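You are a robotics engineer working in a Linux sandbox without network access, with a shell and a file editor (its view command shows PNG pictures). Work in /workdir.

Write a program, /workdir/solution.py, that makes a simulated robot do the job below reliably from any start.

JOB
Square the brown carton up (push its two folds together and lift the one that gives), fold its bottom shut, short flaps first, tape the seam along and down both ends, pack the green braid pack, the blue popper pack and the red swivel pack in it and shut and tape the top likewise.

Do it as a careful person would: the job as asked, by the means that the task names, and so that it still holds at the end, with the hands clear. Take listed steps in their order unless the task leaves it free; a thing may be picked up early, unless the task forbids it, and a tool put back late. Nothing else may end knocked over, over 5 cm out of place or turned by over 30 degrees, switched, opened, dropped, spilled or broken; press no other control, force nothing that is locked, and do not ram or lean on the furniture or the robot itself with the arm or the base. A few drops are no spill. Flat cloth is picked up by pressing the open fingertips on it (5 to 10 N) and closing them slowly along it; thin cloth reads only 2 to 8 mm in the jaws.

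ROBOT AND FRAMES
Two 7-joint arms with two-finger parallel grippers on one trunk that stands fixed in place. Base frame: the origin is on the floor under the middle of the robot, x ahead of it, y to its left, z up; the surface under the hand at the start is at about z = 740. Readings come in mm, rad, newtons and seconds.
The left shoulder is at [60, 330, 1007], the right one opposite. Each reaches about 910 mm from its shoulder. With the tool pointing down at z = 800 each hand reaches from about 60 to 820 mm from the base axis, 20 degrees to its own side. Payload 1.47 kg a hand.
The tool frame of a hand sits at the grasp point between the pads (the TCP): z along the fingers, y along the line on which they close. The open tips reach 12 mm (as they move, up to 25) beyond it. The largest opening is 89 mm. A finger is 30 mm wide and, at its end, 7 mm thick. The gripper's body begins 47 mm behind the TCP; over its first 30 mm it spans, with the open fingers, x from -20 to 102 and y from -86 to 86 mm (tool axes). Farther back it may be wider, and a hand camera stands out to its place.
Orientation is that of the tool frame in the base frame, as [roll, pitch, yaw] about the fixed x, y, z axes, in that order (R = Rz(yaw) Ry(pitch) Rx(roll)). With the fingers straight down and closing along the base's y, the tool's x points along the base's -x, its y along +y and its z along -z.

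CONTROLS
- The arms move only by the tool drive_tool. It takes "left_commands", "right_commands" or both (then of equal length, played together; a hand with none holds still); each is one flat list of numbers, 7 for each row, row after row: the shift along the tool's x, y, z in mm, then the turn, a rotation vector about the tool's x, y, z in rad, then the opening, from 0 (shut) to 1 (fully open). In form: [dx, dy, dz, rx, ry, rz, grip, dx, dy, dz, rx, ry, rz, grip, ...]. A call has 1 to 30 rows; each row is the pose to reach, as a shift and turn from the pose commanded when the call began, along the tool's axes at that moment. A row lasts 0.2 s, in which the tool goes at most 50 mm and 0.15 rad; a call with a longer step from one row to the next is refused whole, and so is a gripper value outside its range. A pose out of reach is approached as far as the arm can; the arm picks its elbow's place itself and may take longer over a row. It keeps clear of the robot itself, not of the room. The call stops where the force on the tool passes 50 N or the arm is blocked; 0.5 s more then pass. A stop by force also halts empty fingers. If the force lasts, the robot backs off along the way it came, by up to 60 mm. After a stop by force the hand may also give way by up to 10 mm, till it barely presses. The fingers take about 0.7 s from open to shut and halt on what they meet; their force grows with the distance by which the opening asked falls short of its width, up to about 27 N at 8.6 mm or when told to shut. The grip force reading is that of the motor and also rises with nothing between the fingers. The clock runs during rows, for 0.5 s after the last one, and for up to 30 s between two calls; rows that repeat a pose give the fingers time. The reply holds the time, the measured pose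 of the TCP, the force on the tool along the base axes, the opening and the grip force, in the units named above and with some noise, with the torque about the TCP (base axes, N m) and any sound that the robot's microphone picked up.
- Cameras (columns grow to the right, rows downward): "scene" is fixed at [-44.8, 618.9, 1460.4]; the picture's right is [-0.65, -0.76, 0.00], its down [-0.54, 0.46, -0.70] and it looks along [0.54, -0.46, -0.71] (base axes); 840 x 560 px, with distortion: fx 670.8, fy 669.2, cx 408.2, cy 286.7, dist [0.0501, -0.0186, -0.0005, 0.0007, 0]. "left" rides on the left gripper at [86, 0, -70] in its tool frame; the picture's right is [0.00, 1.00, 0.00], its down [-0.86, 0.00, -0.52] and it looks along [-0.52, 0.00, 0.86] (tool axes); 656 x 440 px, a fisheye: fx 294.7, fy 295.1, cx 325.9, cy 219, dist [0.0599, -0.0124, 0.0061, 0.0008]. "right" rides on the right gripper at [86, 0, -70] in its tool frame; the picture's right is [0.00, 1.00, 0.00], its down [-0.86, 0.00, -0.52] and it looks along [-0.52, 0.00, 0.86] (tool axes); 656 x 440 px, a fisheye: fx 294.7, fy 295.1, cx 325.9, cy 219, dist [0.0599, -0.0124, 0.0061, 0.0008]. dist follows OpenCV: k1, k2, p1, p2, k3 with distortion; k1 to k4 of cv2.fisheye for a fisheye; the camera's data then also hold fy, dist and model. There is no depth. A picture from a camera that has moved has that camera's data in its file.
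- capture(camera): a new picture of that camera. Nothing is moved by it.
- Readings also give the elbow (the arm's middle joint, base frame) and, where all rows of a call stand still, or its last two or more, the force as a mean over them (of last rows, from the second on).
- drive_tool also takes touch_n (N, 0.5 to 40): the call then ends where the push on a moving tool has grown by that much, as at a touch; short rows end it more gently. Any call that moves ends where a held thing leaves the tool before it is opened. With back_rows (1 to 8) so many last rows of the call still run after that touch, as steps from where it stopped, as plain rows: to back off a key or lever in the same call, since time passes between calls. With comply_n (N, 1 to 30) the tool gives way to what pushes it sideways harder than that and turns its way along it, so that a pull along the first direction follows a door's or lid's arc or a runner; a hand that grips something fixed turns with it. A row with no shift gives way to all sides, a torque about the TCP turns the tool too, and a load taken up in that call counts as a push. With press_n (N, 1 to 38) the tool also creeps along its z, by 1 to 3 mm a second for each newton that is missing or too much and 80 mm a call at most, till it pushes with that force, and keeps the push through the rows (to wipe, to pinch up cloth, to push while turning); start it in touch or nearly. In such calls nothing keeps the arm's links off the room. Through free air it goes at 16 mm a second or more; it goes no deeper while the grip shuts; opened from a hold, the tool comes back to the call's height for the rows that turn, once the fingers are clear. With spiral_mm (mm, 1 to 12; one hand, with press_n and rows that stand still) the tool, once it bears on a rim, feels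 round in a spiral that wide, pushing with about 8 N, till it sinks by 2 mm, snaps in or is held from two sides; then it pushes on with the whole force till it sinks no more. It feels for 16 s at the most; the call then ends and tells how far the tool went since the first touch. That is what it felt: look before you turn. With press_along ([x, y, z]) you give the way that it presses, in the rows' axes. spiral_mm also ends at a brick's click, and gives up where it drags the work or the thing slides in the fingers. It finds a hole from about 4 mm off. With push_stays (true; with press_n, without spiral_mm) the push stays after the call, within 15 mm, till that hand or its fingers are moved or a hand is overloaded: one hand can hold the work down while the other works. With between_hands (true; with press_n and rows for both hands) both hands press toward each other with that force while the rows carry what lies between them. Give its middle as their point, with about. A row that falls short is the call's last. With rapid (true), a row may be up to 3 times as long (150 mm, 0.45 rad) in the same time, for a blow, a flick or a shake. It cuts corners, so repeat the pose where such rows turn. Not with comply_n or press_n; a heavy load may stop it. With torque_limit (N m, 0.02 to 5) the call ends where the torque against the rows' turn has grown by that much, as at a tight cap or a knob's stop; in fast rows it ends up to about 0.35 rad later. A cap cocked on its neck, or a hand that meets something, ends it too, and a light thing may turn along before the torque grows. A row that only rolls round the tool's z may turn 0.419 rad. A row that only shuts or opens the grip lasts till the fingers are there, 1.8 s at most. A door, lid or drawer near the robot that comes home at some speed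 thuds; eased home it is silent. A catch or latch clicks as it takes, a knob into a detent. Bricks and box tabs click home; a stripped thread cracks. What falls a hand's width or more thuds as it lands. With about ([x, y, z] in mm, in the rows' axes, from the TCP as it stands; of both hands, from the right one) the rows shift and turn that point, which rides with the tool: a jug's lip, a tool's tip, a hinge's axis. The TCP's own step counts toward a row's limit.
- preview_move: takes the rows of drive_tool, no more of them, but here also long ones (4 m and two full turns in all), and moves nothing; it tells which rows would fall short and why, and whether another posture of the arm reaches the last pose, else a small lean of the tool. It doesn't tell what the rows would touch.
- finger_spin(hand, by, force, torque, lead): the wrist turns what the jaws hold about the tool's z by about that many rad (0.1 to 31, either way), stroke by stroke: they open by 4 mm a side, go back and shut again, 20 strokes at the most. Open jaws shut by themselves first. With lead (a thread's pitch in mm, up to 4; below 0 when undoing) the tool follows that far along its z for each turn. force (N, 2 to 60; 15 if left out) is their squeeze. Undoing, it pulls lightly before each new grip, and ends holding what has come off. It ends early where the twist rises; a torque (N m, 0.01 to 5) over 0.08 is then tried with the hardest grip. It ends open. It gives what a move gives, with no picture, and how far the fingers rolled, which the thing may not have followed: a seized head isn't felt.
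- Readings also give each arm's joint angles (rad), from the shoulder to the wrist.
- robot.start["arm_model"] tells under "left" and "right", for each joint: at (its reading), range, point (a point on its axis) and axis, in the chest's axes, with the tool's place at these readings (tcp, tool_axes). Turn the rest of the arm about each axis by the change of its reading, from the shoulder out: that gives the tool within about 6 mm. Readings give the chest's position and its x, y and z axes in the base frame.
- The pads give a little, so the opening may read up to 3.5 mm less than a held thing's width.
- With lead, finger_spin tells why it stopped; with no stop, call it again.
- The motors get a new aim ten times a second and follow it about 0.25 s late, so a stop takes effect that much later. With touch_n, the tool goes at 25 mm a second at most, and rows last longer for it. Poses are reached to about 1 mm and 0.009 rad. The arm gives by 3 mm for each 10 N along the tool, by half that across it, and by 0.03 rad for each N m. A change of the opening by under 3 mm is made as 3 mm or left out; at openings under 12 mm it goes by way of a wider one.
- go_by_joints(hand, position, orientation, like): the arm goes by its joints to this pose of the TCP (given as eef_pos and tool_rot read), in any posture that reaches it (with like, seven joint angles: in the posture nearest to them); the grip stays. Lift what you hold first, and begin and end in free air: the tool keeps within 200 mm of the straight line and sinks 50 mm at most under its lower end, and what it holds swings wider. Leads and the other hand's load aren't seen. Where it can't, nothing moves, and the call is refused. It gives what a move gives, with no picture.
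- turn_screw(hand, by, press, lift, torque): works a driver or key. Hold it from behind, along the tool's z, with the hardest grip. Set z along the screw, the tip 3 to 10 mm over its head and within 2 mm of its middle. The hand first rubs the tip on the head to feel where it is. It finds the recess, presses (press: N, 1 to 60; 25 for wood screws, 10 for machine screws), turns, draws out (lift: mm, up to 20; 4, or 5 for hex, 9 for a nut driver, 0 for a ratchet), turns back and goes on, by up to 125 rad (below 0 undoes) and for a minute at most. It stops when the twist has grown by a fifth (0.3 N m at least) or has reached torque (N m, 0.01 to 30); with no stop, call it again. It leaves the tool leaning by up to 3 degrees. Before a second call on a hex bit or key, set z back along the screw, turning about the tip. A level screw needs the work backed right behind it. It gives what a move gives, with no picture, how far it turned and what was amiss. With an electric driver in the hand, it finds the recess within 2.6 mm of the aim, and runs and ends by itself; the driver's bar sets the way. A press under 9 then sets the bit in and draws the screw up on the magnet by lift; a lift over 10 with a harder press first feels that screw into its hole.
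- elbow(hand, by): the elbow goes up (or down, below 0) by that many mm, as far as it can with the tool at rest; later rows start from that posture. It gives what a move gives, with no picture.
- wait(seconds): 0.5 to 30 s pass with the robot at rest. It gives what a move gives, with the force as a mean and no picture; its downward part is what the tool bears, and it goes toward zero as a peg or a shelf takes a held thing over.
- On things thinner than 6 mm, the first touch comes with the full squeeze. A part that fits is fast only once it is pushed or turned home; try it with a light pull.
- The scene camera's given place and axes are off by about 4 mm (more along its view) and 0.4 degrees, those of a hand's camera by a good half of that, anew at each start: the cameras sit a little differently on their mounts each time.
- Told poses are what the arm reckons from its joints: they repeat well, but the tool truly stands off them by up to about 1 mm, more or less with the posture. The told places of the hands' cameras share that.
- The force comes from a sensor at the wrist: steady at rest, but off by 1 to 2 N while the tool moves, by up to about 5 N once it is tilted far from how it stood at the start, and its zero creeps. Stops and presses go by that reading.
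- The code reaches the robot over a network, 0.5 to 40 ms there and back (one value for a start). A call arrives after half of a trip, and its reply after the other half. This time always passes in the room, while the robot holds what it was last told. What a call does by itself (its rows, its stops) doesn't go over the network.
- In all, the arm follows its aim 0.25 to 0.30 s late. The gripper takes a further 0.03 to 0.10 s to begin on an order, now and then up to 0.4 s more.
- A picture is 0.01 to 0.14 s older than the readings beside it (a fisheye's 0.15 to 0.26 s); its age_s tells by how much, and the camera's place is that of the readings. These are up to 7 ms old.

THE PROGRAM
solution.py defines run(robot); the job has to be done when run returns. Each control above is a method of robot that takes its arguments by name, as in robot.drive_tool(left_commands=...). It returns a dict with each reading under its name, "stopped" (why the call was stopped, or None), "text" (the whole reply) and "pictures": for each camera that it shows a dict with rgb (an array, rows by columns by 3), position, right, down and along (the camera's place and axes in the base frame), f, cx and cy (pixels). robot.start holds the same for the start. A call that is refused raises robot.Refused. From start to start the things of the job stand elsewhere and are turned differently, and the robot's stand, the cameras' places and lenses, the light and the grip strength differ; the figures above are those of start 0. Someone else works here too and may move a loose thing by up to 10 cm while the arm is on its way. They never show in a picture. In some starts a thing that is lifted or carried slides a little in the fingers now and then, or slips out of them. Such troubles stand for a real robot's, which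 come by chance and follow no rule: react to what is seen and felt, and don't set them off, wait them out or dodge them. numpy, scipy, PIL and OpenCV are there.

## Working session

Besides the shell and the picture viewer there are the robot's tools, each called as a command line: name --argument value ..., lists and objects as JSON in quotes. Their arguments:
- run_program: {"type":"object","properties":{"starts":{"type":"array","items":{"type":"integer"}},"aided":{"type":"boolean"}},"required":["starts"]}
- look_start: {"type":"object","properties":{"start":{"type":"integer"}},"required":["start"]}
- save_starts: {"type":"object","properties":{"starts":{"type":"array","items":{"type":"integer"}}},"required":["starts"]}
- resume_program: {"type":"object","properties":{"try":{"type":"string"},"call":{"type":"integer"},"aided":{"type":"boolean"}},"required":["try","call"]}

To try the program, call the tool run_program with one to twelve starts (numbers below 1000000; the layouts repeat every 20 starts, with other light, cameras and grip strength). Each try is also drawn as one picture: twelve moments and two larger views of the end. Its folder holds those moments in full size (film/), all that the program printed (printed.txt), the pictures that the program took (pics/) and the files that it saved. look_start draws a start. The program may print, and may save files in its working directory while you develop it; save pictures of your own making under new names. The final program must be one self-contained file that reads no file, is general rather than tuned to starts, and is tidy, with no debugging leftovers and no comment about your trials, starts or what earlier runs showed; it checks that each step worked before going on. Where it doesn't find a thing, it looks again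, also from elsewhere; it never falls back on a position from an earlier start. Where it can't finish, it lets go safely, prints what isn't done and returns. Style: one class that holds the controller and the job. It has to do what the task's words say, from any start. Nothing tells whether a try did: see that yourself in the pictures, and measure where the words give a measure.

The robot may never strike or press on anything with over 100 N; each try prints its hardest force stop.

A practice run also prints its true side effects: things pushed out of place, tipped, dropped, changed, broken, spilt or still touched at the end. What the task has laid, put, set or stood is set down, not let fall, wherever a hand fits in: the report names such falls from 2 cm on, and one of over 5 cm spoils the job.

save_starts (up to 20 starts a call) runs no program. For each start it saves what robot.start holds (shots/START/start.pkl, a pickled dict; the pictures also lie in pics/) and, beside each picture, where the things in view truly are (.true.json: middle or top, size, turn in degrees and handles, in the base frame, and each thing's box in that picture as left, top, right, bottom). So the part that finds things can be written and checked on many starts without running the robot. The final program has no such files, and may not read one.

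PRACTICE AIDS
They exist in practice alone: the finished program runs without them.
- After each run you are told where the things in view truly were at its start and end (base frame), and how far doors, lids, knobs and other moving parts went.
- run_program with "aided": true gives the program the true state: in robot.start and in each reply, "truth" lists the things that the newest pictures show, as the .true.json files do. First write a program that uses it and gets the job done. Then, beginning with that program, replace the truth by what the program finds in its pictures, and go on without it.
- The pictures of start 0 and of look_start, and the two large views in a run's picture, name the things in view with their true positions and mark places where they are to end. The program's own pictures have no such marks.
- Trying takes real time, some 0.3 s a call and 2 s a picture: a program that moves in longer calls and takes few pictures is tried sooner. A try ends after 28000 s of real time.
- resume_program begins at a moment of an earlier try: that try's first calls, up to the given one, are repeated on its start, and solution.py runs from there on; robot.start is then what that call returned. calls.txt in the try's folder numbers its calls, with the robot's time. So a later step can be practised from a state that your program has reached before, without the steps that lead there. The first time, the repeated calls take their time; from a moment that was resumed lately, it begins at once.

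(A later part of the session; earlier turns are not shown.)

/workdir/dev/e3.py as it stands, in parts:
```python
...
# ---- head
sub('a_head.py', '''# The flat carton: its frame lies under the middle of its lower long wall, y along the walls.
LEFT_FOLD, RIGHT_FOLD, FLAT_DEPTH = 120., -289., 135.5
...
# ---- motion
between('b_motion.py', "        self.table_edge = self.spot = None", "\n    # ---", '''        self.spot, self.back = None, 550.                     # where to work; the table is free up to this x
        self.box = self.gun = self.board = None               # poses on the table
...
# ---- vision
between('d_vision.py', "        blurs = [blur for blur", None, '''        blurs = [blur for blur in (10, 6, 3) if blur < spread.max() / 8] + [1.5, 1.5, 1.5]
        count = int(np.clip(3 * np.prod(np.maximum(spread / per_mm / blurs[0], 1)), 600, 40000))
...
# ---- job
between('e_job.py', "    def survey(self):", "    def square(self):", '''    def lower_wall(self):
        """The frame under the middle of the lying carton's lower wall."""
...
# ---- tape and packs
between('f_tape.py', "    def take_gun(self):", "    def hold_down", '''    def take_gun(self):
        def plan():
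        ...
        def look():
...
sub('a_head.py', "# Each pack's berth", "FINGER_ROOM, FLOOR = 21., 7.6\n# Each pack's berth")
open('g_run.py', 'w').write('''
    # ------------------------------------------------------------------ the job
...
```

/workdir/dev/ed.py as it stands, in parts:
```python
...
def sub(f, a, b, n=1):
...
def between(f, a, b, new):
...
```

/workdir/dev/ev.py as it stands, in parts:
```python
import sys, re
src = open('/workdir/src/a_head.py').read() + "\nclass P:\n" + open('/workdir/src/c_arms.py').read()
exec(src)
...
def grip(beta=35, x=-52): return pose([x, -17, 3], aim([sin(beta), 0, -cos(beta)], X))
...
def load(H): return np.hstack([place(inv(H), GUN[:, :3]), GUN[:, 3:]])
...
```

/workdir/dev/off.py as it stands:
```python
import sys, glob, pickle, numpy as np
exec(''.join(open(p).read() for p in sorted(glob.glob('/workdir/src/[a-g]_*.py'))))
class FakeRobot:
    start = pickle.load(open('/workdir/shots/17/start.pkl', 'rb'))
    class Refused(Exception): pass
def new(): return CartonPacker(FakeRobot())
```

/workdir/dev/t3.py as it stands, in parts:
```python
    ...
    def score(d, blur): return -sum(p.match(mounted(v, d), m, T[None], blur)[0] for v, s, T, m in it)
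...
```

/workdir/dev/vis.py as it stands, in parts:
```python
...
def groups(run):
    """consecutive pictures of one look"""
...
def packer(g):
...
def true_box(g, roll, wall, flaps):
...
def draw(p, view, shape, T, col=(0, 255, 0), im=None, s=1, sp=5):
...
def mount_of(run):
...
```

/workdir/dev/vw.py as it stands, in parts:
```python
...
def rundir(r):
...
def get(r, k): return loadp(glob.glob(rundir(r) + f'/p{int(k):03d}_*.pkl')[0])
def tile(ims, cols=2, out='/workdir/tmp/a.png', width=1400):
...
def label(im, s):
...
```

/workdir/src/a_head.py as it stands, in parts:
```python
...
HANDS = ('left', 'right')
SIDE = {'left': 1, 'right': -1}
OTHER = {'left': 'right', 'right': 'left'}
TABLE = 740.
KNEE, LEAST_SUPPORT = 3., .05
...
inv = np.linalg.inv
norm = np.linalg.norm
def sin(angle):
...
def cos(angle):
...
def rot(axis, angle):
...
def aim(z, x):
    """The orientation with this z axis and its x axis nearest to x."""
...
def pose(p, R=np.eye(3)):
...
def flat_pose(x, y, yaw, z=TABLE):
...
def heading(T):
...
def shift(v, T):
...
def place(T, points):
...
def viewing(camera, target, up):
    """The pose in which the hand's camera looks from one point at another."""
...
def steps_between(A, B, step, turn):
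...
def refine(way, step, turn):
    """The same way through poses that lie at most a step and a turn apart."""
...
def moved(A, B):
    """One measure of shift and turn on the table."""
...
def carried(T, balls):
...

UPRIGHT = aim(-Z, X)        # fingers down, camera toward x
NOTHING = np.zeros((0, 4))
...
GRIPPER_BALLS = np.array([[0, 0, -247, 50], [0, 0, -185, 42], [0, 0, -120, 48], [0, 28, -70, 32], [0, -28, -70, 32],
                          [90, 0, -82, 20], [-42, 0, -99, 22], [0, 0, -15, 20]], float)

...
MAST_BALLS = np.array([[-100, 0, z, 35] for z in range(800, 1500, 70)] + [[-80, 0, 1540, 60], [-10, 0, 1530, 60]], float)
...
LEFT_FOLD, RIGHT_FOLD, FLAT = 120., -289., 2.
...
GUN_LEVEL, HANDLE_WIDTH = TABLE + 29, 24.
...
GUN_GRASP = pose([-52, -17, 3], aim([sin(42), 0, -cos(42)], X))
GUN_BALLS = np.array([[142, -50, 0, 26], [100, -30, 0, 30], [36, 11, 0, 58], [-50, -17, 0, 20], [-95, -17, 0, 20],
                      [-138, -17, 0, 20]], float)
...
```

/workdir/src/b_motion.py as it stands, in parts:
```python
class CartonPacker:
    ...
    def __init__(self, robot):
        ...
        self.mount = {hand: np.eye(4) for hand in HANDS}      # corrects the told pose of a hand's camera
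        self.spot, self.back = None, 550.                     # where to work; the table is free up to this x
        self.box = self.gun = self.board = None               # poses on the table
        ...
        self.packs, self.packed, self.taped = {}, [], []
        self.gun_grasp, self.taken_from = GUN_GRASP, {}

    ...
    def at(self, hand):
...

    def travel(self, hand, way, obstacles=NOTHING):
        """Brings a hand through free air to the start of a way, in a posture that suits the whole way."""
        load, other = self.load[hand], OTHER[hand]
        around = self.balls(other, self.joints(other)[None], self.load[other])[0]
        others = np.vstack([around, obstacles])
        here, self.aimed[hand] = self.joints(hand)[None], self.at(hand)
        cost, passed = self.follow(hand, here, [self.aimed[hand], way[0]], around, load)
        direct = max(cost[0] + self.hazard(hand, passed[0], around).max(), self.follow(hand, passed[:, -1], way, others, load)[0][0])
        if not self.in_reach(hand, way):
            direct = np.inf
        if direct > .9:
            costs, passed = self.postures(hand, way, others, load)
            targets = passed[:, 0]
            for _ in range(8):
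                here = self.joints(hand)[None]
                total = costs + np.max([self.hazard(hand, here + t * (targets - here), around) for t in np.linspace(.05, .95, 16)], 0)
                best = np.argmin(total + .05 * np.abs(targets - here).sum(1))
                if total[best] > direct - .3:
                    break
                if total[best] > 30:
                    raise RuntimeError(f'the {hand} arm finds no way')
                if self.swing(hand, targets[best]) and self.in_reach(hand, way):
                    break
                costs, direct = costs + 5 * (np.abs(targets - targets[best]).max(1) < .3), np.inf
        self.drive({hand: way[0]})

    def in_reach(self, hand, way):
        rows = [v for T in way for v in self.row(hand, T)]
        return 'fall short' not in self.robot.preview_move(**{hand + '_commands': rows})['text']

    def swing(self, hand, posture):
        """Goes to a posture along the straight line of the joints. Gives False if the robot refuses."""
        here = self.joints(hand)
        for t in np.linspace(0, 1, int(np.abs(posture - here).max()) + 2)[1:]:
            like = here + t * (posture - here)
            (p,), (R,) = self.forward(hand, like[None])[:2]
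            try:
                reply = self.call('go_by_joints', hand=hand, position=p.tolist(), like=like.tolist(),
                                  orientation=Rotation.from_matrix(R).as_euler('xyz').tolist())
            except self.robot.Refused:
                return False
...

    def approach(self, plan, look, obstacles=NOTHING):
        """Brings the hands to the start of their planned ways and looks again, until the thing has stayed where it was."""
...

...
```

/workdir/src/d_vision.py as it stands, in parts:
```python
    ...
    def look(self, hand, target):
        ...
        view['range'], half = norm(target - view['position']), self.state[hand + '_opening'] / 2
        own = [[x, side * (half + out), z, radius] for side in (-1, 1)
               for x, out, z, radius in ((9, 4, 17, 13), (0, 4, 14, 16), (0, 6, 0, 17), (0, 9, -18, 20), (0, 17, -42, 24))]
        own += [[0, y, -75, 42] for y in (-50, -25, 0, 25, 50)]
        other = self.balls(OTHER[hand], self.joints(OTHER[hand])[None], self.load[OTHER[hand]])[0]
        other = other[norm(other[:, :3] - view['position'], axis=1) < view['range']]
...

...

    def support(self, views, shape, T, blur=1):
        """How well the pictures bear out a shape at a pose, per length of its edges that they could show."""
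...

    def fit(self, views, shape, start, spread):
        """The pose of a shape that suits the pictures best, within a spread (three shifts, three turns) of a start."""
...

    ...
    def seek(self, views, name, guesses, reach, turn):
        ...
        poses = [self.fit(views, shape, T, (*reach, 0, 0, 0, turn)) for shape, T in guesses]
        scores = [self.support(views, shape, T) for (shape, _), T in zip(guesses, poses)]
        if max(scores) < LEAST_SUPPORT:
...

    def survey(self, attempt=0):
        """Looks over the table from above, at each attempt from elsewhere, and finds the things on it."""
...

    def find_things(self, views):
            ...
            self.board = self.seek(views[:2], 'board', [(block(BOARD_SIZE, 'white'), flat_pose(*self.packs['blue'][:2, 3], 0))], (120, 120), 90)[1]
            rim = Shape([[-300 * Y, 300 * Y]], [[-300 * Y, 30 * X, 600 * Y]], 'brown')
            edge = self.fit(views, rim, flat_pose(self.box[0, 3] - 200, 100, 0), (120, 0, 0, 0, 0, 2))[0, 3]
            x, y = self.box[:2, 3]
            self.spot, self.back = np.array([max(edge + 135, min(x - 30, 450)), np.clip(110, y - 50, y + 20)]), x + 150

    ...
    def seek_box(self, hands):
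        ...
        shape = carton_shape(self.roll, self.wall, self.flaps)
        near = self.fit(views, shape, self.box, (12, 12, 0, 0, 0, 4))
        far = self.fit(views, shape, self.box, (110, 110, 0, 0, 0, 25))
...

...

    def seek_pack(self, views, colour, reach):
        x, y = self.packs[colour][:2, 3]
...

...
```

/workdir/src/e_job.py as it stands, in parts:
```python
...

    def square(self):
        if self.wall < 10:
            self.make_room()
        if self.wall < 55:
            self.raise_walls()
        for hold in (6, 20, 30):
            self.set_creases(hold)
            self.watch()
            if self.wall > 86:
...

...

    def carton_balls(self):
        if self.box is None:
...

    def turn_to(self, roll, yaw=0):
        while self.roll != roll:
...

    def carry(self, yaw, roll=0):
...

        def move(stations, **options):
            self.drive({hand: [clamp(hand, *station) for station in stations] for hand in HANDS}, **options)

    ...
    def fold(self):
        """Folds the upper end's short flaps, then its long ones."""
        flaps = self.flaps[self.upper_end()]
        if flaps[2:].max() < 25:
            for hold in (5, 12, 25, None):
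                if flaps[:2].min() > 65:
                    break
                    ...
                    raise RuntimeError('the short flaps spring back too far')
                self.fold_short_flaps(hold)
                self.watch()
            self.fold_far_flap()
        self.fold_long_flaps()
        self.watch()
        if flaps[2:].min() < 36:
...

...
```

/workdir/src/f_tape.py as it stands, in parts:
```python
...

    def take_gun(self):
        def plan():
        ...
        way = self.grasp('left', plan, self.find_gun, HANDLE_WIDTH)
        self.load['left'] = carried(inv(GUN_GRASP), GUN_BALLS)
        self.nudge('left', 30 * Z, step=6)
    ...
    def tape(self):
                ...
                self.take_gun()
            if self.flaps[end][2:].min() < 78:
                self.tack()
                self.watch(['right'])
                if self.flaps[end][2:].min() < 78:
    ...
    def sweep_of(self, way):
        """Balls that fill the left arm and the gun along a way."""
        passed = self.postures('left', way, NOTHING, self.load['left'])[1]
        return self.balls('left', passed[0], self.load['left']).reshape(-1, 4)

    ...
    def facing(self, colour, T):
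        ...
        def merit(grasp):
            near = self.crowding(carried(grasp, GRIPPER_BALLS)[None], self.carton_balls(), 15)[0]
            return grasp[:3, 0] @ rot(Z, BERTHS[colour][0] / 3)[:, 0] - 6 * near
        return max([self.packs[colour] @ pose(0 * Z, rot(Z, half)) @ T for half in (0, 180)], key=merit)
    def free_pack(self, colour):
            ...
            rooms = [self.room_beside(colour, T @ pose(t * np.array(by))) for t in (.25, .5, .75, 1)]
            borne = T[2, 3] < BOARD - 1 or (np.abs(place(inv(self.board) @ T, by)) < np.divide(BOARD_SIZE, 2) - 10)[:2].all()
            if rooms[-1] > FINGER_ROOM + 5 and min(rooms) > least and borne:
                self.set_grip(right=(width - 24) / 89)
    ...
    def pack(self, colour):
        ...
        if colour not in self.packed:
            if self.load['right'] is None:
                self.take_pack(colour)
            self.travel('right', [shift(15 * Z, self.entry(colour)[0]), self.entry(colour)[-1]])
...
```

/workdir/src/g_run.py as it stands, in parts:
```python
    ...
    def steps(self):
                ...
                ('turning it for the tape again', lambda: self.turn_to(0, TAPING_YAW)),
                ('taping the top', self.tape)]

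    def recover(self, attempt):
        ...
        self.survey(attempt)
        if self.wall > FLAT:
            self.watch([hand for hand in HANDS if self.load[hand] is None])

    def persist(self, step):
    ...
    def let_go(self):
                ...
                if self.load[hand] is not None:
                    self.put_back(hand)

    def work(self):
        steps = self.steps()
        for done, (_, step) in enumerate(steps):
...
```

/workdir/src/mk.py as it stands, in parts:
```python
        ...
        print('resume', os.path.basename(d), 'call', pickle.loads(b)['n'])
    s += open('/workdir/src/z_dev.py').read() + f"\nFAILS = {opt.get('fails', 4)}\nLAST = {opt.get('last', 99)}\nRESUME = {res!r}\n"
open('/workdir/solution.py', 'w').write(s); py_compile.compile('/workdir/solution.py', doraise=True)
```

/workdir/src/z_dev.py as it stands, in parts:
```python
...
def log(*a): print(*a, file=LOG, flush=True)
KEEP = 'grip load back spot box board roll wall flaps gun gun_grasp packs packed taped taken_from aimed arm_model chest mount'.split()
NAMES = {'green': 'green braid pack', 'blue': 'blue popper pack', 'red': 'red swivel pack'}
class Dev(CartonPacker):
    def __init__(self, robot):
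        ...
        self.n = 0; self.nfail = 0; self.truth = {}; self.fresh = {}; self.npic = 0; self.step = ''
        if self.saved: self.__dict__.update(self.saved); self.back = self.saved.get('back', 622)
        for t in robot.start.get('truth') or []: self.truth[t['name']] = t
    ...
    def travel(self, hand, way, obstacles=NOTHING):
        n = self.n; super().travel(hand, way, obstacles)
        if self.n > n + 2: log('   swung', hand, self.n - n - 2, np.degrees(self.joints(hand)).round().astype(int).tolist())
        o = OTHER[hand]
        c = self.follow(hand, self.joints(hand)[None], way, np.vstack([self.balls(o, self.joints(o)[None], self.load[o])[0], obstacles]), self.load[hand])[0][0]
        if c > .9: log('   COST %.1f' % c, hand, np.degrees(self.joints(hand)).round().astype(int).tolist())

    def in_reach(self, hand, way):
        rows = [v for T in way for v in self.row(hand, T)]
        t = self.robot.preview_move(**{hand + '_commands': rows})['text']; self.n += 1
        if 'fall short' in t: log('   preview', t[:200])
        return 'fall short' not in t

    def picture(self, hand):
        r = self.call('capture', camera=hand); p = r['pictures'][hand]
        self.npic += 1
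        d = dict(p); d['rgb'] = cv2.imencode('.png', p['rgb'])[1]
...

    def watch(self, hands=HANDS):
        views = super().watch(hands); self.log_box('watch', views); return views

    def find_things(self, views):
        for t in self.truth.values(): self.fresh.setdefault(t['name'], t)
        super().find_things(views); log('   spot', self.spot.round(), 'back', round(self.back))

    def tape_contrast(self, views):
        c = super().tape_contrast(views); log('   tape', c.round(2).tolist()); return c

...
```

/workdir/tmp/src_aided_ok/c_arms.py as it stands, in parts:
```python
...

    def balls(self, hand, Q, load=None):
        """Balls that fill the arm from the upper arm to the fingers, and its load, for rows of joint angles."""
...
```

View /workdir/runs/035_start3/film.png

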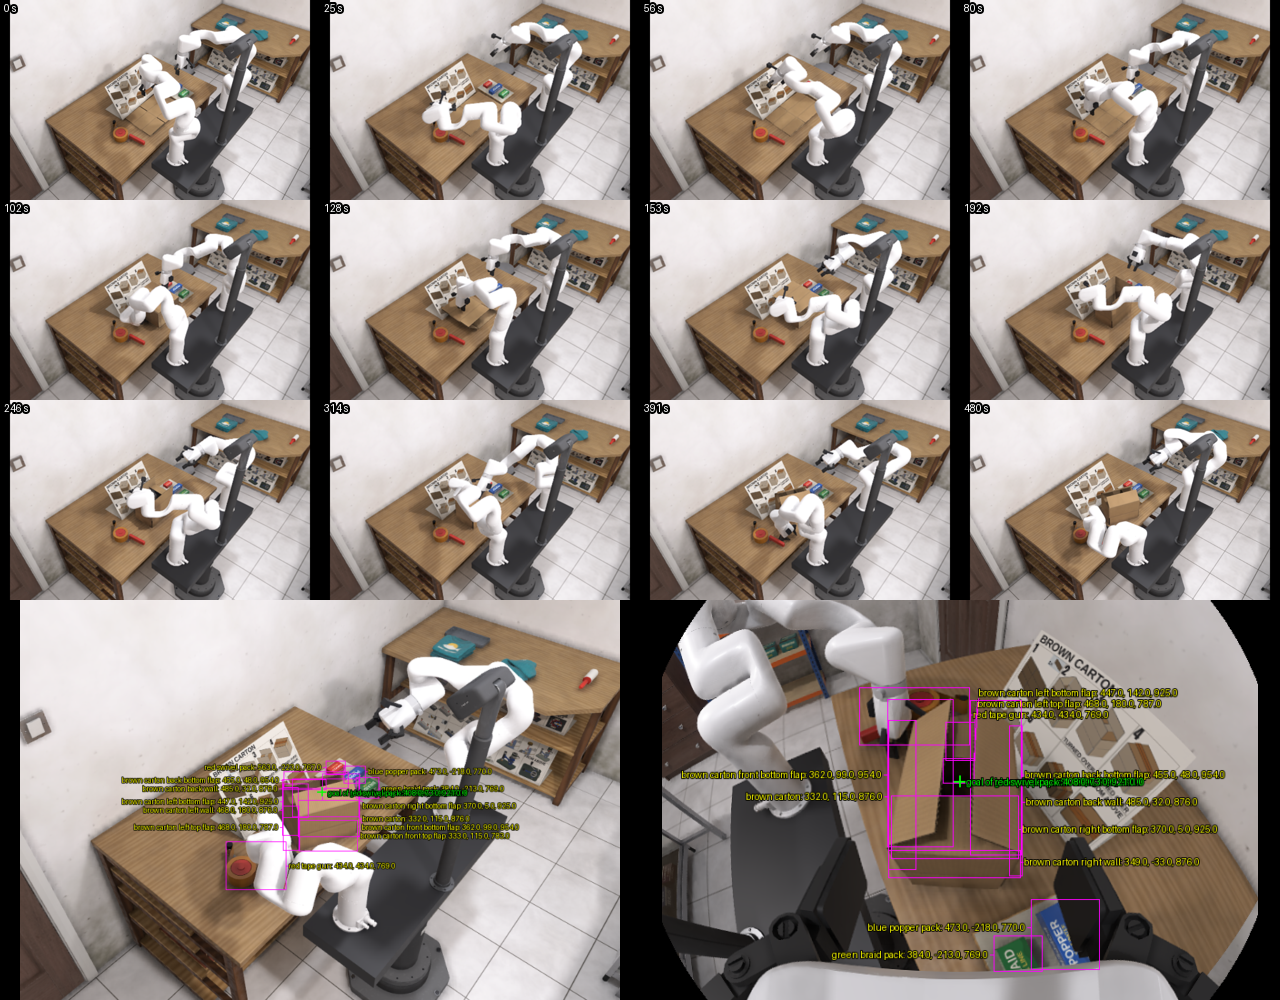

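```bash
cd /workdir/dev; ls /workdir/runs/035_start1 | grep watch | tr '\n' ' ' | sed 's/_watch.pkl//g'; cat > t2.py <<'E'
from vis import *
import sys
ims = []
for a in sys.argv[1:]:
  run, k = a.split(':')
  for g in groups(run):
    if int(g[0]['name'].split()[1][:3]) != int(k): continue
    p = packer(g); T, wall, flaps = true_box(g, p.roll, p.wall, p.flaps)
    views = [p.look(d['hand'], p.box[:3, 3] + 150 * Z) for d in g]
    if T is None: T = p.box
    for v, d in zip(views, g):
        im = draw(p, v, carton_shape(p.roll, wall, flaps), T, s=2, sp=6); ims.append(vw.label(im[:700, 300:1000].copy(), d['name'][:9]))
vw.tile(ims, 2)
E
python3 - <<'E'
from vis import *
print([(g[0]['name'][5:8], g[0]['step'][:14]) for g in groups('35s1') if g[0]['tag'] == 'watch'][-7:])
E
```

```text
p011_left p012_right p015_left p016_right p019_left p020_right p025_left p026_right p034_left p035_right p038_left p039_right p045_right p048_right p051_left p052_right p055_left p056_right p059_left p060_right p066_left p067_right p073_left p074_right p080_left p081_right p084_left p085_right [('051', 'taping the bot'), ('055', 'standing it up'), ('059', 'standing it up'), ('066', 'packing the gr'), ('073', 'packing the bl'), ('080', 'packing the re'), ('084', 'folding the to')]
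```

```bash
cd /workdir/dev; python3 t2.py 35s1:66 35s1:73
```

```text
(no output)
```

View /workdir/tmp/a.png

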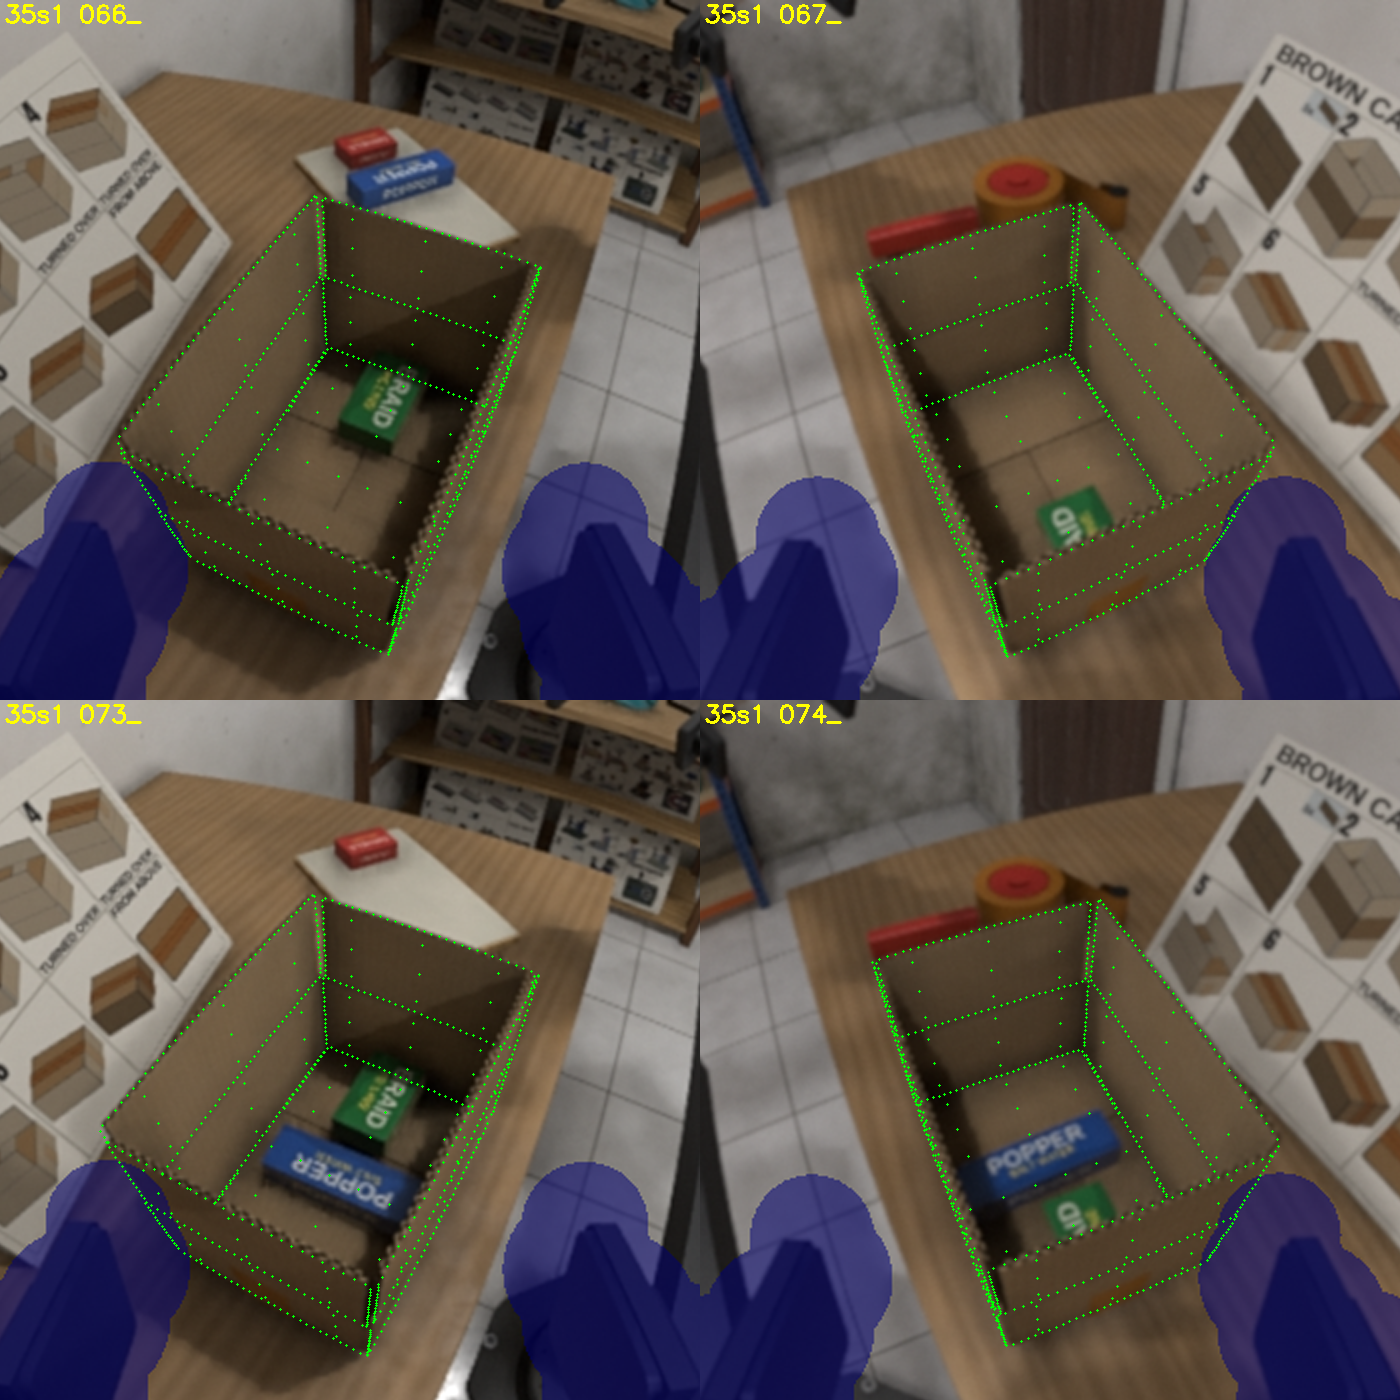

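```bash
cd /workdir/dev; cat > e4.py <<'E'
from ed import *
between('b_motion.py', "    def travel(", "    def approach(", '''    def travel(self, hand, way, obstacles=NOTHING):
        """Brings a hand through free air to the start of a way, in a posture that suits the whole way."""
        around = self.arm_balls(OTHER[hand])
        others, self.aimed[hand] = np.vstack([around, obstacles]), self.at(hand)
        cost, passed = self.follow(hand, self.joints(hand)[None], [self.aimed[hand], way[0]], around)
        straight = max(cost[0], self.follow(hand, passed[:, -1], way, others)[0][0])
        if not (self.free(hand, passed, around)[0] and self.in_reach(hand, way)):
            straight = np.inf
        if straight > .9:
            costs, passed = self.postures(hand, way, others)
            targets = passed[:, 0]
            for attempt in range(10):
                best = np.argmin(costs + .06 * np.abs(targets - self.joints(hand)).sum(1))
                if costs[best] > straight - .3:
                    break
                if costs[best] > 12 or attempt == 9:
                    raise RuntimeError(f'the {hand} arm finds no way')
                route = self.route(hand, targets[best], around, attempt)
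                if route:
                    if self.swing(hand, route) and self.in_reach(hand, way):
                        break
                    straight = np.inf
                costs = costs + (np.abs(targets - targets[best]).max(1) < .4)
        self.drive({hand: way[0]})

    def in_reach(self, hand, way):
        rows = [v for T in way for v in self.row(hand, T)]
        return 'fall short' not in self.robot.preview_move(**{hand + '_commands': rows})['text']

    def swing(self, hand, route):
        """Goes through postures by the joints. Gives False if the robot refuses or picks another posture."""
        for posture in route:
            (p,), (R,) = self.forward(hand, posture[None])[:2]
            try:
                reply = self.call('go_by_joints', hand=hand, position=p.tolist(), like=posture.tolist(),
                                  orientation=Rotation.from_matrix(R).as_euler('xyz').tolist())
            except self.robot.Refused:
                return False
            self.aimed[hand] = self.at(hand)
            if reply['stopped']:
                raise RuntimeError('a move was stopped: ' + reply['stopped'])
            if np.abs(self.joints(hand) - posture).max() > .4:
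                return False
        return True

''')
between('c_arms.py', "    def balls(", None, '''    def balls(self, hand, Q):
        """Balls that fill the arm from the upper arm to the fingers, and its load, for rows of joint angles."""
        p, R, points, axes = self.forward(hand, Q)
        shoulder, upper, elbow, wrist = (points[:, j] for j in (1, 2, 3, 4))
        along = axes[:, 4] * np.sign(np.sum(axes[:, 4] * (wrist - elbow), 1, keepdims=True))
        centres = [shoulder + t * (upper - shoulder) for t in (.35, .7)] + [elbow]
        centres += [wrist - back * along for back in (280, 200, 130, 65, 0)]
        fingers = [[0, side * 42 * self.grip[hand], -8, 20] for side in (-1, 1)]
        held = np.vstack([GRIPPER_BALLS, fingers, NOTHING if self.load[hand] is None else self.load[hand]])
        centres = np.concatenate([np.stack(centres, 1), p[:, None] + held[:, :3] @ R.transpose(0, 2, 1)], 1)
        radii = np.concatenate([[62, 62, 68, 56, 52, 52, 55, 55], held[:, 3]])
        return np.concatenate([centres, np.broadcast_to(radii[:, None], (len(Q), len(radii), 1))], 2)

    def arm_balls(self, hand):
        return self.balls(hand, self.joints(hand)[None])[0]

    def own_gap(self, hand, balls):
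        """How far the wrist, the hand and its load keep from the arm's own base and upper arm."""
        base = np.array([[self.chest[0] + 60, 330 * SIDE[hand], z, 70] for z in (820, 910, 1000)])
        return np.minimum(gap(balls[:, 6:], base), gap(balls[:, 8:], balls[:, None, :3]))

    def strain(self, hand, Q, others):
        """How bad postures are: near a joint's end, twisted, folded tight, low, or near the robot or other balls."""
        low, high = np.array(self.arm_model[hand]['range']).T
        balls = self.balls(hand, Q)
        cost = 10 * np.maximum(.3 - np.minimum(Q - low, high - Q).min(1), 0)
        cost += np.maximum(np.abs(Q[:, [0, 2]]) - 1.8, 0) @ [2, 1] + np.maximum(-Q[:, 5] - .5, 0) / 2
        cost += 3 * np.maximum(.75 - Q[:, 3], 0) + 5 * np.maximum(Q[:, 3] - 2.7, 0)
        cost += np.maximum(1200 - balls[:, 2, 2], 0) / 300 + np.maximum(TABLE + 150 - (balls[:, :8, 2] - balls[:, :8, 3]).min(1), 0) / 40
        for distance, margin in ((gap(balls, MAST_BALLS), 50), (self.own_gap(hand, balls), 30),
                                 (gap(balls[:, :10], others), 70), (gap(balls[:, 10:], others), 12)):
            cost += np.maximum(margin - distance, 0) / 30
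        return cost

    def follow(self, hand, Q, way, others):
        """Follows a way from several postures: the worst strain of each, and the postures passed."""
        worst, passed = np.zeros(len(Q)), []
        for T in refine(way, 45, 10):
            before, (Q, error) = Q, self.solve(hand, T, Q, 3)
            cost = self.strain(hand, Q, others) + 200 * np.maximum(error - .004, 0)
            worst = np.maximum(worst, cost + 10 * np.maximum(np.abs(Q - before).max(1) - .4, 0))
            passed.append(Q)
        return worst, np.stack(passed, 1)

    def postures(self, hand, way, others):
        """Postures at the start of a way: their worst strain along it and the postures they pass, best first."""
        seeds = np.random.default_rng(0).uniform([-2, -1.2, -2, .8, -2.6, -1.2, -2.6], [2, 1.2, 2, 2.6, 2.6, 2.4, 2.6], (150, 7))
        seeds[:40] = self.joints(hand) + (seeds[:40] - seeds.mean(0)) / 2
        Q, error = self.solve(hand, way[0], seeds, 25)
        cost, passed = self.follow(hand, Q[error < max(.003, error.min() + 1e-6)], way, others)
        order = np.argsort(cost)
        return cost[order], passed[order]

    def free(self, hand, paths, around):
        """Whether paths of postures keep their distance from everything, or at least as much as their ends do."""
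        Q = paths.reshape(-1, 7)
        balls = self.balls(hand, Q)
        x, y, z, radius = np.moveaxis(balls, 2, 0)
        behind = np.maximum.reduce([self.back[0] + .3 * (z - TABLE) - x, np.abs(y - self.back[1]) - 290, z - 1040]) - radius
        aside = np.minimum.reduce([800 - np.abs(y), x + 200, 1650 - z])
        spare = np.array([(z - radius).min(1) - TABLE - 85, behind.min(1), aside.min(1), self.carton_gap(balls) - 30, gap(balls, around) - 25,
                          gap(balls, MAST_BALLS) - 15, self.own_gap(hand, balls) - 10, 300 * (2.8 - Q[:, 3])])
        spare = np.minimum(spare, 0).reshape(-1, *paths.shape[:2])
        return (spare.min(2) > spare[..., [0, -1]].min(2) - 6).all(0)

    def route(self, hand, target, around, attempt):
        """Postures that lead through free air to a target, by a detour if need be; none if there is no such route."""
        here, (low, high) = self.joints(hand), np.array(self.arm_model[hand]['range']).T
        aside = np.random.default_rng(attempt).normal(0, 1, (600, 7)) * np.linspace(.1 * attempt, 1.3, 600)[:, None]
        vias = np.clip((here + target) / 2 + aside, low + .25, high - .25)
        for via in np.split(vias[np.argsort(norm(vias - here, axis=1) + norm(vias - target, axis=1))], 30):
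            paths = np.concatenate([np.linspace(here, via, 24, axis=1), np.linspace(via, target, 24, axis=1)], 1)
            for middle in via[self.free(hand, paths, around)]:
                return [q for a, b in ((here, middle), (middle, target)) for q in np.linspace(a, b, int(np.abs(b - a).max() / .8) + 2)[1:]]
        return []
''')
sub('a_head.py', "UPRIGHT = aim(", '''def gap(balls, others):
    """The least distance from each set of balls to other balls."""
    return (norm(balls[:, :, None, :3] - others[..., :3], axis=3) - balls[:, :, None, 3] - others[..., 3]).min((1, 2), initial=999)


UPRIGHT = aim(''')
sub('a_head.py', "[90, 0, -82, 20], [-42, 0, -99, 22], [0, 0, -15, 20]], float)", "[90, 0, -82, 20], [-42, 0, -99, 22]], float)")
sub('a_head.py', "GUN_BALLS = ", "STEEP_GRASP = pose([-56, -17, 6], aim([sin(12), 0, -cos(12)], X))\nGUN_BALLS = ")
sub('b_motion.py', "self.spot, self.back = None, 550.                     # where to work; the table is free up to this x", "self.spot, self.back = None, (550, 150)               # where to work; where the free part of the table ends")
sub('b_motion.py', "self.gun_grasp, self.taken_from = GUN_GRASP, {}", "self.gun_grasp, self.gun_home, self.taken_from = GUN_GRASP, None, {}")
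between('e_job.py', "    def carton_balls", "    def turn_to", '''    def carton_gap(self, balls):
        """The least distance from each set of balls to the carton."""
        if self.box is None:
            return np.full(len(balls), 999)
        half = [137 if self.roll % 180 else 92, 127 + 85 * abs(cos(self.wall)), self.carton_top() - TABLE]
        return (norm(np.maximum(np.abs(place(inv(self.box), balls[..., :3])) - half, 0), axis=2) - balls[..., 3]).min(1)

''')
sub('e_job.py', "        def move(stations, **options):", "        def move(stations, **options):")
sub('e_job.py', '''        flaps = self.flaps[self.upper_end()]
        if flaps[2:].max() < 25:
            for hold''', '''        flaps = self.flaps[self.upper_end()]
        self.watch(measure=True)
        if flaps[2:].max() < 25:
            for hold''')
sub('e_job.py', "                self.fold_short_flaps(hold)\n                self.watch()", "                self.fold_short_flaps(hold)\n                self.watch(measure=True)")
sub('e_job.py', "        self.fold_long_flaps()\n        self.watch()", "        self.fold_long_flaps()\n        self.watch(measure=True)")
sub('e_job.py', "            self.set_creases(hold)\n            self.watch()", "            self.set_creases(hold)\n            self.watch(measure=True)")
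sub('e_job.py', "    def square(self):\n", "    def square(self):\n        if self.wall > FLAT:\n            self.watch(measure=True)\n")
sub('f_tape.py', "                self.tack()\n                self.watch(['right'])", "                self.tack()\n                self.watch(['right'], measure=True)")
sub('f_tape.py', "            if self.flaps[end][2:].min() < 78:\n                self.tack()", "            self.watch(['right'], measure=True)\n            if self.flaps[end][2:].min() < 78:\n                self.tack()")
sub('g_run.py', '''        if self.wall > FLAT:
            self.watch([hand for hand in HANDS if self.load[hand] is None])
''', '')
sub('g_run.py', "('taping the top', self.tape)]", "('taping the top', self.tape),\n                ('putting the tape gun in its place', self.restore_gun)]")
sub('g_run.py', "                    self.put_back(hand)\n", "                    self.put_back(hand)\n        with suppress(RuntimeError, self.robot.Refused):\n            self.restore_gun()\n")
sub('f_tape.py', '''        passed = self.postures('left', way, NOTHING, self.load['left'])[1]
        return self.balls('left', passed[0], self.load['left']).reshape(-1, 4)''', '''        return self.balls('left', self.postures('left', way, NOTHING)[1][0]).reshape(-1, 4)''')
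sub('f_tape.py', '''            near = self.crowding(carried(grasp, GRIPPER_BALLS)[None], self.carton_balls(), 15)[0]
            return grasp[:3, 0] @ rot(Z, BERTHS[colour][0] / 3)[:, 0] - 6 * near''', '''            return grasp[:3, 0] @ rot(Z, BERTHS[colour][0] / 3)[:, 0] + min(self.carton_gap(carried(grasp, GRIPPER_BALLS)[None])[0], 25) / 5''')
between('f_tape.py', "    def take_gun(self):", "        self.load['left'] = carried", '''    def slide_gun(self, goal):
        """Takes the lying gun from above and slides it to the pose that goal gives. Gives where it lay."""
        def plan():
            return {'left': [shift(up * Z, T @ STEEP_GRASP) for T, up in ((self.gun, 130), (self.gun, 0), (goal(), 0), (goal(), 130))]}
        self.set_grip(left=.6)
        way = self.grasp('left', plan, self.find_gun, HANDLE_WIDTH)
        self.drive({'left': way[2]}, step=8)
        lay, self.gun = self.gun, goal()
        self.set_grip(left=.6)
        self.drive({'left': way[3]}, step=15)
        self.find_gun()
        return lay

    def restore_gun(self):
        if self.gun_home is not None and moved(self.gun, self.gun_home) > 20:
            self.slide_gun(lambda: self.gun_home)
            if moved(self.gun, self.gun_home) > 30:
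                raise RuntimeError('the tape gun is not in its place')

    def take_gun(self):
        """A gun that lies too near the shoulder for the slanted grasp is first slid away from it."""
        def too_near():
            return 510 - norm(self.gun[:2, 3] - (60, 330))

        def plan():
            if too_near() > 40:
                raise RuntimeError('the tape gun lies too near')
            grasp = self.gun @ GUN_GRASP
            return {'left': [shift(130 * Z, grasp), grasp, shift(260 * Z, grasp), self.gun_ready()]}
        if too_near() > 25:
            lay = self.slide_gun(lambda: shift(max(too_near(), 0) * np.array([.95, .35, 0]), self.gun))
            self.gun_home = lay if self.gun_home is None else self.gun_home
        self.gun_grasp = GUN_GRASP
        self.set_grip(left=.6)
        way = self.grasp('left', plan, self.find_gun, HANDLE_WIDTH)
''')
# vision
sub('d_vision.py', "own = [[x, side * (half + out), z, radius] for side", "own = [[x, side * (half + out), z - (z > 0) * half ** 2 / 170, radius] for side")
sub('d_vision.py', "other = self.balls(OTHER[hand], self.joints(OTHER[hand])[None], self.load[OTHER[hand]])[0]", "other = self.arm_balls(OTHER[hand])")
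between('d_vision.py', "    def support(", "    def fit(", '''    def score(self, views, shape, T, blur=1.5):
        """How well the pictures bear out a shape at a pose."""
        return sum(self.match(view, shape.colour, self.marks(view, shape, T, 6), T[None], blur).sum() for view in views)

    def support(self, views, shape, T):
        """The score per length of the edges that the pictures could show."""
        shown = .25 * sum(norm(np.subtract(*edge)) for edge in shape.edges)
        for view in views:
            points, runs, weights = self.marks(view, shape, T, 6)
            shown += self.sample(view, view['clear'], place(T, points)) @ (weights * runs.any(1))
        return self.score(views, shape, T, 1) / shown

''')
between('d_vision.py', "        scores = [self.support(views, shape, T) for", "    def survey", '''        best = np.argmax([self.score(views, shape, T) for (shape, _), T in zip(guesses, poses)])
        if self.support(views, guesses[best][0], poses[best]) < LEAST_SUPPORT:
            raise RuntimeError(f'the {name} is not found')
        return best, poses[best]

''')
between('d_vision.py', "        if self.load['right'] is None:\n            for colour", "            rim = Shape", '''        if self.load['right'] is None and len(self.packed) < len(PACKS):
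            self.board = self.seek(views[:2], 'board', [(block(BOARD_SIZE, 'white'), flat_pose(500, -230, 0))], (220, 220), 90)[1]
            for colour in [colour for colour in PACKS if colour not in self.packed]:
                self.seek_pack(views[:2], colour, self.board, 230)
        if self.spot is None:
''')
sub('d_vision.py', "np.clip(110, y - 50, y + 20)]), x + 150", "np.clip(110, y - 50, y + 20)]), (x + 150, y)")
between('d_vision.py', "        near = self.fit(views, shape, self.box", "    def watch", '''        near, far = (self.fit(views, shape, self.box, (reach, reach, 0, 0, 0, turn)) for reach, turn in ((12, 4), (110, 25)))
        found = near if self.score(views, shape, near) > .8 * self.score(views, shape, far) else far
        if self.support(views, shape, found) < LEAST_SUPPORT:
            raise RuntimeError('the carton is not found')
        self.box = found
        return views

''')
between('d_vision.py', "    def watch(", "    def tape_contrast", '''    def watch(self, hands=HANDS, measure=False):
        """Looks at the carton from over its ends; may measure its walls or its upper flaps, too. Gives the pictures."""
        middle = np.append(self.box[:2, 3], self.carton_top())
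        for hand in hands:
            turn, self.grip[hand] = rot(Z, heading(self.box)), 1
            sight = viewing(middle + turn @ [-30, 220 * SIDE[hand], 270], middle - 110 * Z, Z)
            if steps_between(self.aimed[hand], sight, 25, 6) > 1:
                self.travel(hand, [sight])
        views = self.seek_box(hands)
        if measure:
            self.measure_wall(views) if self.roll == 90 else self.measure_flaps(views)
            self.box = self.fit(views, carton_shape(self.roll, self.wall, self.flaps), self.box, (8, 8, 0, 0, 0, 2))
        return views

    def measure_wall(self, views):
        guesses = [(wall, self.box @ pose(85 * (cos(wall) - cos(self.wall)) * Y)) for wall in np.arange(max(self.wall - 20, FLAT), self.wall + 20)]
        self.wall, self.box = max(guesses, key=lambda guess: self.score(views, carton_shape(90, guess[0], self.flaps), guess[1]))

    def measure_flaps(self, views):
        flaps = self.flaps[self.upper_end()]
        for k in (2, 3, 0, 1):
            if k > 1 or flaps[2:].max() < 25:
                scores, expected = {}, flaps[k]
                for angle in range(0, 91, 3):
                    flaps[k] = angle
                    scores[angle] = self.score(views, carton_shape(self.roll, 90, self.flaps), self.box, 2) - min(abs(angle - expected), 30) / 3
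                flaps[k] = max(scores, key=scores.get)

''')
between('d_vision.py', "    def seek_pack(", None, '''    def on_board(self, T, inset):
        return (np.abs(place(inv(self.board), T[:3, 3])) < np.divide(BOARD_SIZE, 2) - inset)[:2].all()

    def seek_pack(self, views, colour, near, reach):
        for level in (BOARD, TABLE):
            guess = block(PACKS[colour], colour), flat_pose(*near[:2, 3], 0, level)
            self.packs[colour] = self.seek(views, colour + ' pack', [guess], (reach, reach), 90)[1]
            if self.on_board(self.packs[colour], -5):
                break

    def find_pack(self, colour):
        """Finds a pack, and the board and the other packs if they are in sight."""
        known = self.packs[colour]
        views = [self.look('right', known[:3, 3])]
        with suppress(RuntimeError):
            self.board = self.seek(views, 'board', [(block(BOARD_SIZE, 'white'), self.board)], (110, 110), 30)[1]
        self.seek_pack(views, colour, known, 110)
        for other in [other for other in self.packs if other != colour]:
            with suppress(RuntimeError):
                self.seek_pack(views, other, self.packs[other], 110)
        return moved(known, self.packs[colour])
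''')
sub('f_tape.py', "            borne = T[2, 3] < BOARD - 1 or (np.abs(place(inv(self.board) @ T, by)) < np.divide(BOARD_SIZE, 2) - 10)[:2].all()\n", "            borne = T[2, 3] < BOARD - 1 or self.on_board(T @ pose(by), 10)\n")
# dev
sub('z_dev.py', "gun gun_grasp packs", "gun gun_grasp gun_home packs")
sub('z_dev.py', "; self.back = self.saved.get('back', 622)", "")
between('z_dev.py', "        n = self.n; super().travel", "    def in_reach", '''        super().travel(hand, way, obstacles)
        c = self.follow(hand, self.joints(hand)[None], way, np.vstack([self.arm_balls(OTHER[hand]), obstacles]))[0][0]
        if c > 2: log('   COST %.1f' % c, hand, np.degrees(self.joints(hand)).round().astype(int).tolist())

    def route(self, hand, target, around, attempt):
        t0 = time.process_time(); r = super().route(hand, target, around, attempt)
        log('   route' if r else '   NOROUTE', hand, attempt, len(r), np.degrees(self.joints(hand)).round().astype(int).tolist(), np.degrees(target).round().astype(int).tolist(), '%.1fs' % (time.process_time() - t0))
        return r

    def swing(self, hand, route):
        ok = super().swing(hand, route)
        if not ok: log('   SWINGFAIL', hand, np.degrees(self.joints(hand)).round().astype(int).tolist())
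        return ok

''')
sub('z_dev.py', "def watch(self, hands=HANDS):\n        views = super().watch(hands);", "def watch(self, hands=HANDS, measure=False):\n        views = super().watch(hands, measure);")
sub('z_dev.py', "'back', round(self.back))", "'back', np.round(self.back))")
sub('z_dev.py', "c.round(2).tolist()", "c.astype(float).round(2).tolist()")
E
python3 e4.py; cd ../src; ./mk.py dev fails=2; cd ../dev
sed -i 's/FAILED|VISBAD|MOVED|COST|REFUSED|not found|tape \\\[|in hand|stopped|preview/FAILED|VISBAD|MOVED|COST|NOROUTE|SWINGFAIL|not found|tape \\[/' sm; cat sm
cat > t8.py <<'E'
from vis import *
import sys
# measure_flaps / measure_wall on every watch
for run in sys.argv[1:]:
  m = None if os.path.exists(vw.rundir(run) + '/p008_left_survey.pkl') else mount_of(run)
  for g in groups(run):
    if g[0]['tag'] != 'watch' and not (g[0]['tag'] == 'find_box' and 'watch' in g[0]['who']): continue
    p = packer(g); p.wall = 90
    if m: p.mount = m
    T, wall, flaps = true_box(g, p.roll, 90, p.flaps); e = p.upper_end()
    if T is None or p.roll == 270: continue
    p.box = T; p.travel = lambda *a: None; p.flaps = {k: f.copy() for k, f in flaps.items()}; out = []
    for guess in ([None] if e is None else [flaps[e].copy(), np.zeros(4), np.array([88., 88, 51, 51])]):
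        p.box = T
        if e: p.flaps[e][:] = guess
        try: p.watch([d['hand'] for d in g], True); out.append(p.flaps[e].astype(int).tolist() if e else float(p.wall))
        except RuntimeError: out.append('lost')
    print(g[0]['name'][:9], len(g), flaps[e].round().astype(int).tolist() if e else wall, *out)
E
python3 t8.py 35s1 33s5
```

```text
#!/bin/bash
# sm RUN [pattern]: the notable lines of each try
for d in /workdir/runs/$(printf %03d $1)_*; do echo "#### $(basename $d)"; grep -E "${2:-FAILED|VISBAD|MOVED|COST|NOROUTE|SWINGFAIL|not found|tape \[}" $d/log.txt | cut -c1-${3:-190}; grep -A12 Traceback $d/printed.txt | tail -n 4; done
35s1 011_ 2 89.6 90.0
35s1 015_ 2 [0, 0, 0, 0] [3, 0, 0, 0] [3, 0, 0, 0] [0, 0, 9, 9]
35s1 019_ 2 [72, 73, 0, 0] [72, 75, 0, 0] [72, 75, 0, 0] [72, 75, 9, 0]
35s1 025_ 2 [89, 88, 53, 51] [88, 88, 54, 51] [0, 0, 51, 54] [88, 88, 54, 51]
35s1 034_ 2 [88, 88, 53, 52] [88, 88, 54, 51] [0, 0, 51, 0] [88, 88, 51, 0]
35s1 038_ 2 [87, 87, 52, 52] [87, 87, 51, 51] [0, 0, 51, 51] [88, 88, 51, 51]
35s1 045_ 1 [90, 90, 90, 90] [84, 9, 15, 21] [84, 9, 15, 21] [84, 9, 15, 21]
35s1 048_ 1 [90, 90, 90, 90] [84, 51, 15, 21] [84, 51, 15, 21] [84, 51, 15, 21]
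35s1 051_ 2 [90, 90, 90, 90] [81, 84, 15, 0] [81, 51, 15, 21] [81, 84, 15, 0]
35s1 059_ 2 [0, 0, 1, 0] [0, 0, 3, 0] [0, 0, 0, 3] [3, 0, 6, 9]
35s1 066_ 2 [0, 0, 1, 0] [3, 0, 3, 3] [3, 0, 0, 3] [3, 0, 9, 9]
35s1 073_ 2 [0, 0, 0, -1] [0, 0, 0, 0] [0, 0, 0, 0] [88, 88, 48, 6]
35s1 080_ 2 [0, 0, 0, -1] [0, 0, 0, 0] [0, 0, 0, 0] [88, 88, 51, 3]
35s1 084_ 2 [0, -2, 52, -2] [0, -1, 51, 0] [0, 0, 51, 0] [88, 88, 51, 0]
33s5 005_ 2 88.8 89.0
33s5 009_ 2 [0, 0, 0, 0] [0, 0, 0, 3] [0, 0, 0, 3] [0, 0, 0, 3]
33s5 013_ 2 [73, 73, 0, 0] [72, 75, 0, 3] [75, 75, 0, 3] [75, 72, 0, 3]
33s5 019_ 2 [89, 89, 53, 51] [88, 88, 54, 51] [0, 0, 24, 0] [88, 88, 54, 51]
33s5 023_ 2 [88, 87, 52, 50] [87, 87, 54, 51] [0, 0, 51, 51] [88, 88, 51, 51]
33s5 030_ 1 [90, 90, 90, 90] [84, 51, 15, 21] [84, 18, 15, 21] [84, 51, 3, 21]
33s5 033_ 1 [90, 90, 90, 90] [84, 51, 15, 21] [84, 51, 15, 21] [84, 51, 3, 18]
33s5 036_ 2 [90, 90, 90, 90] [81, 84, 15, 0] [81, 51, 15, 21] [84, 51, 15, 21]
33s5 046_ 2 [0, 0, 1, 0] [3, 0, 3, 0] [3, 0, 3, 0] [3, 0, 3, 0]
```

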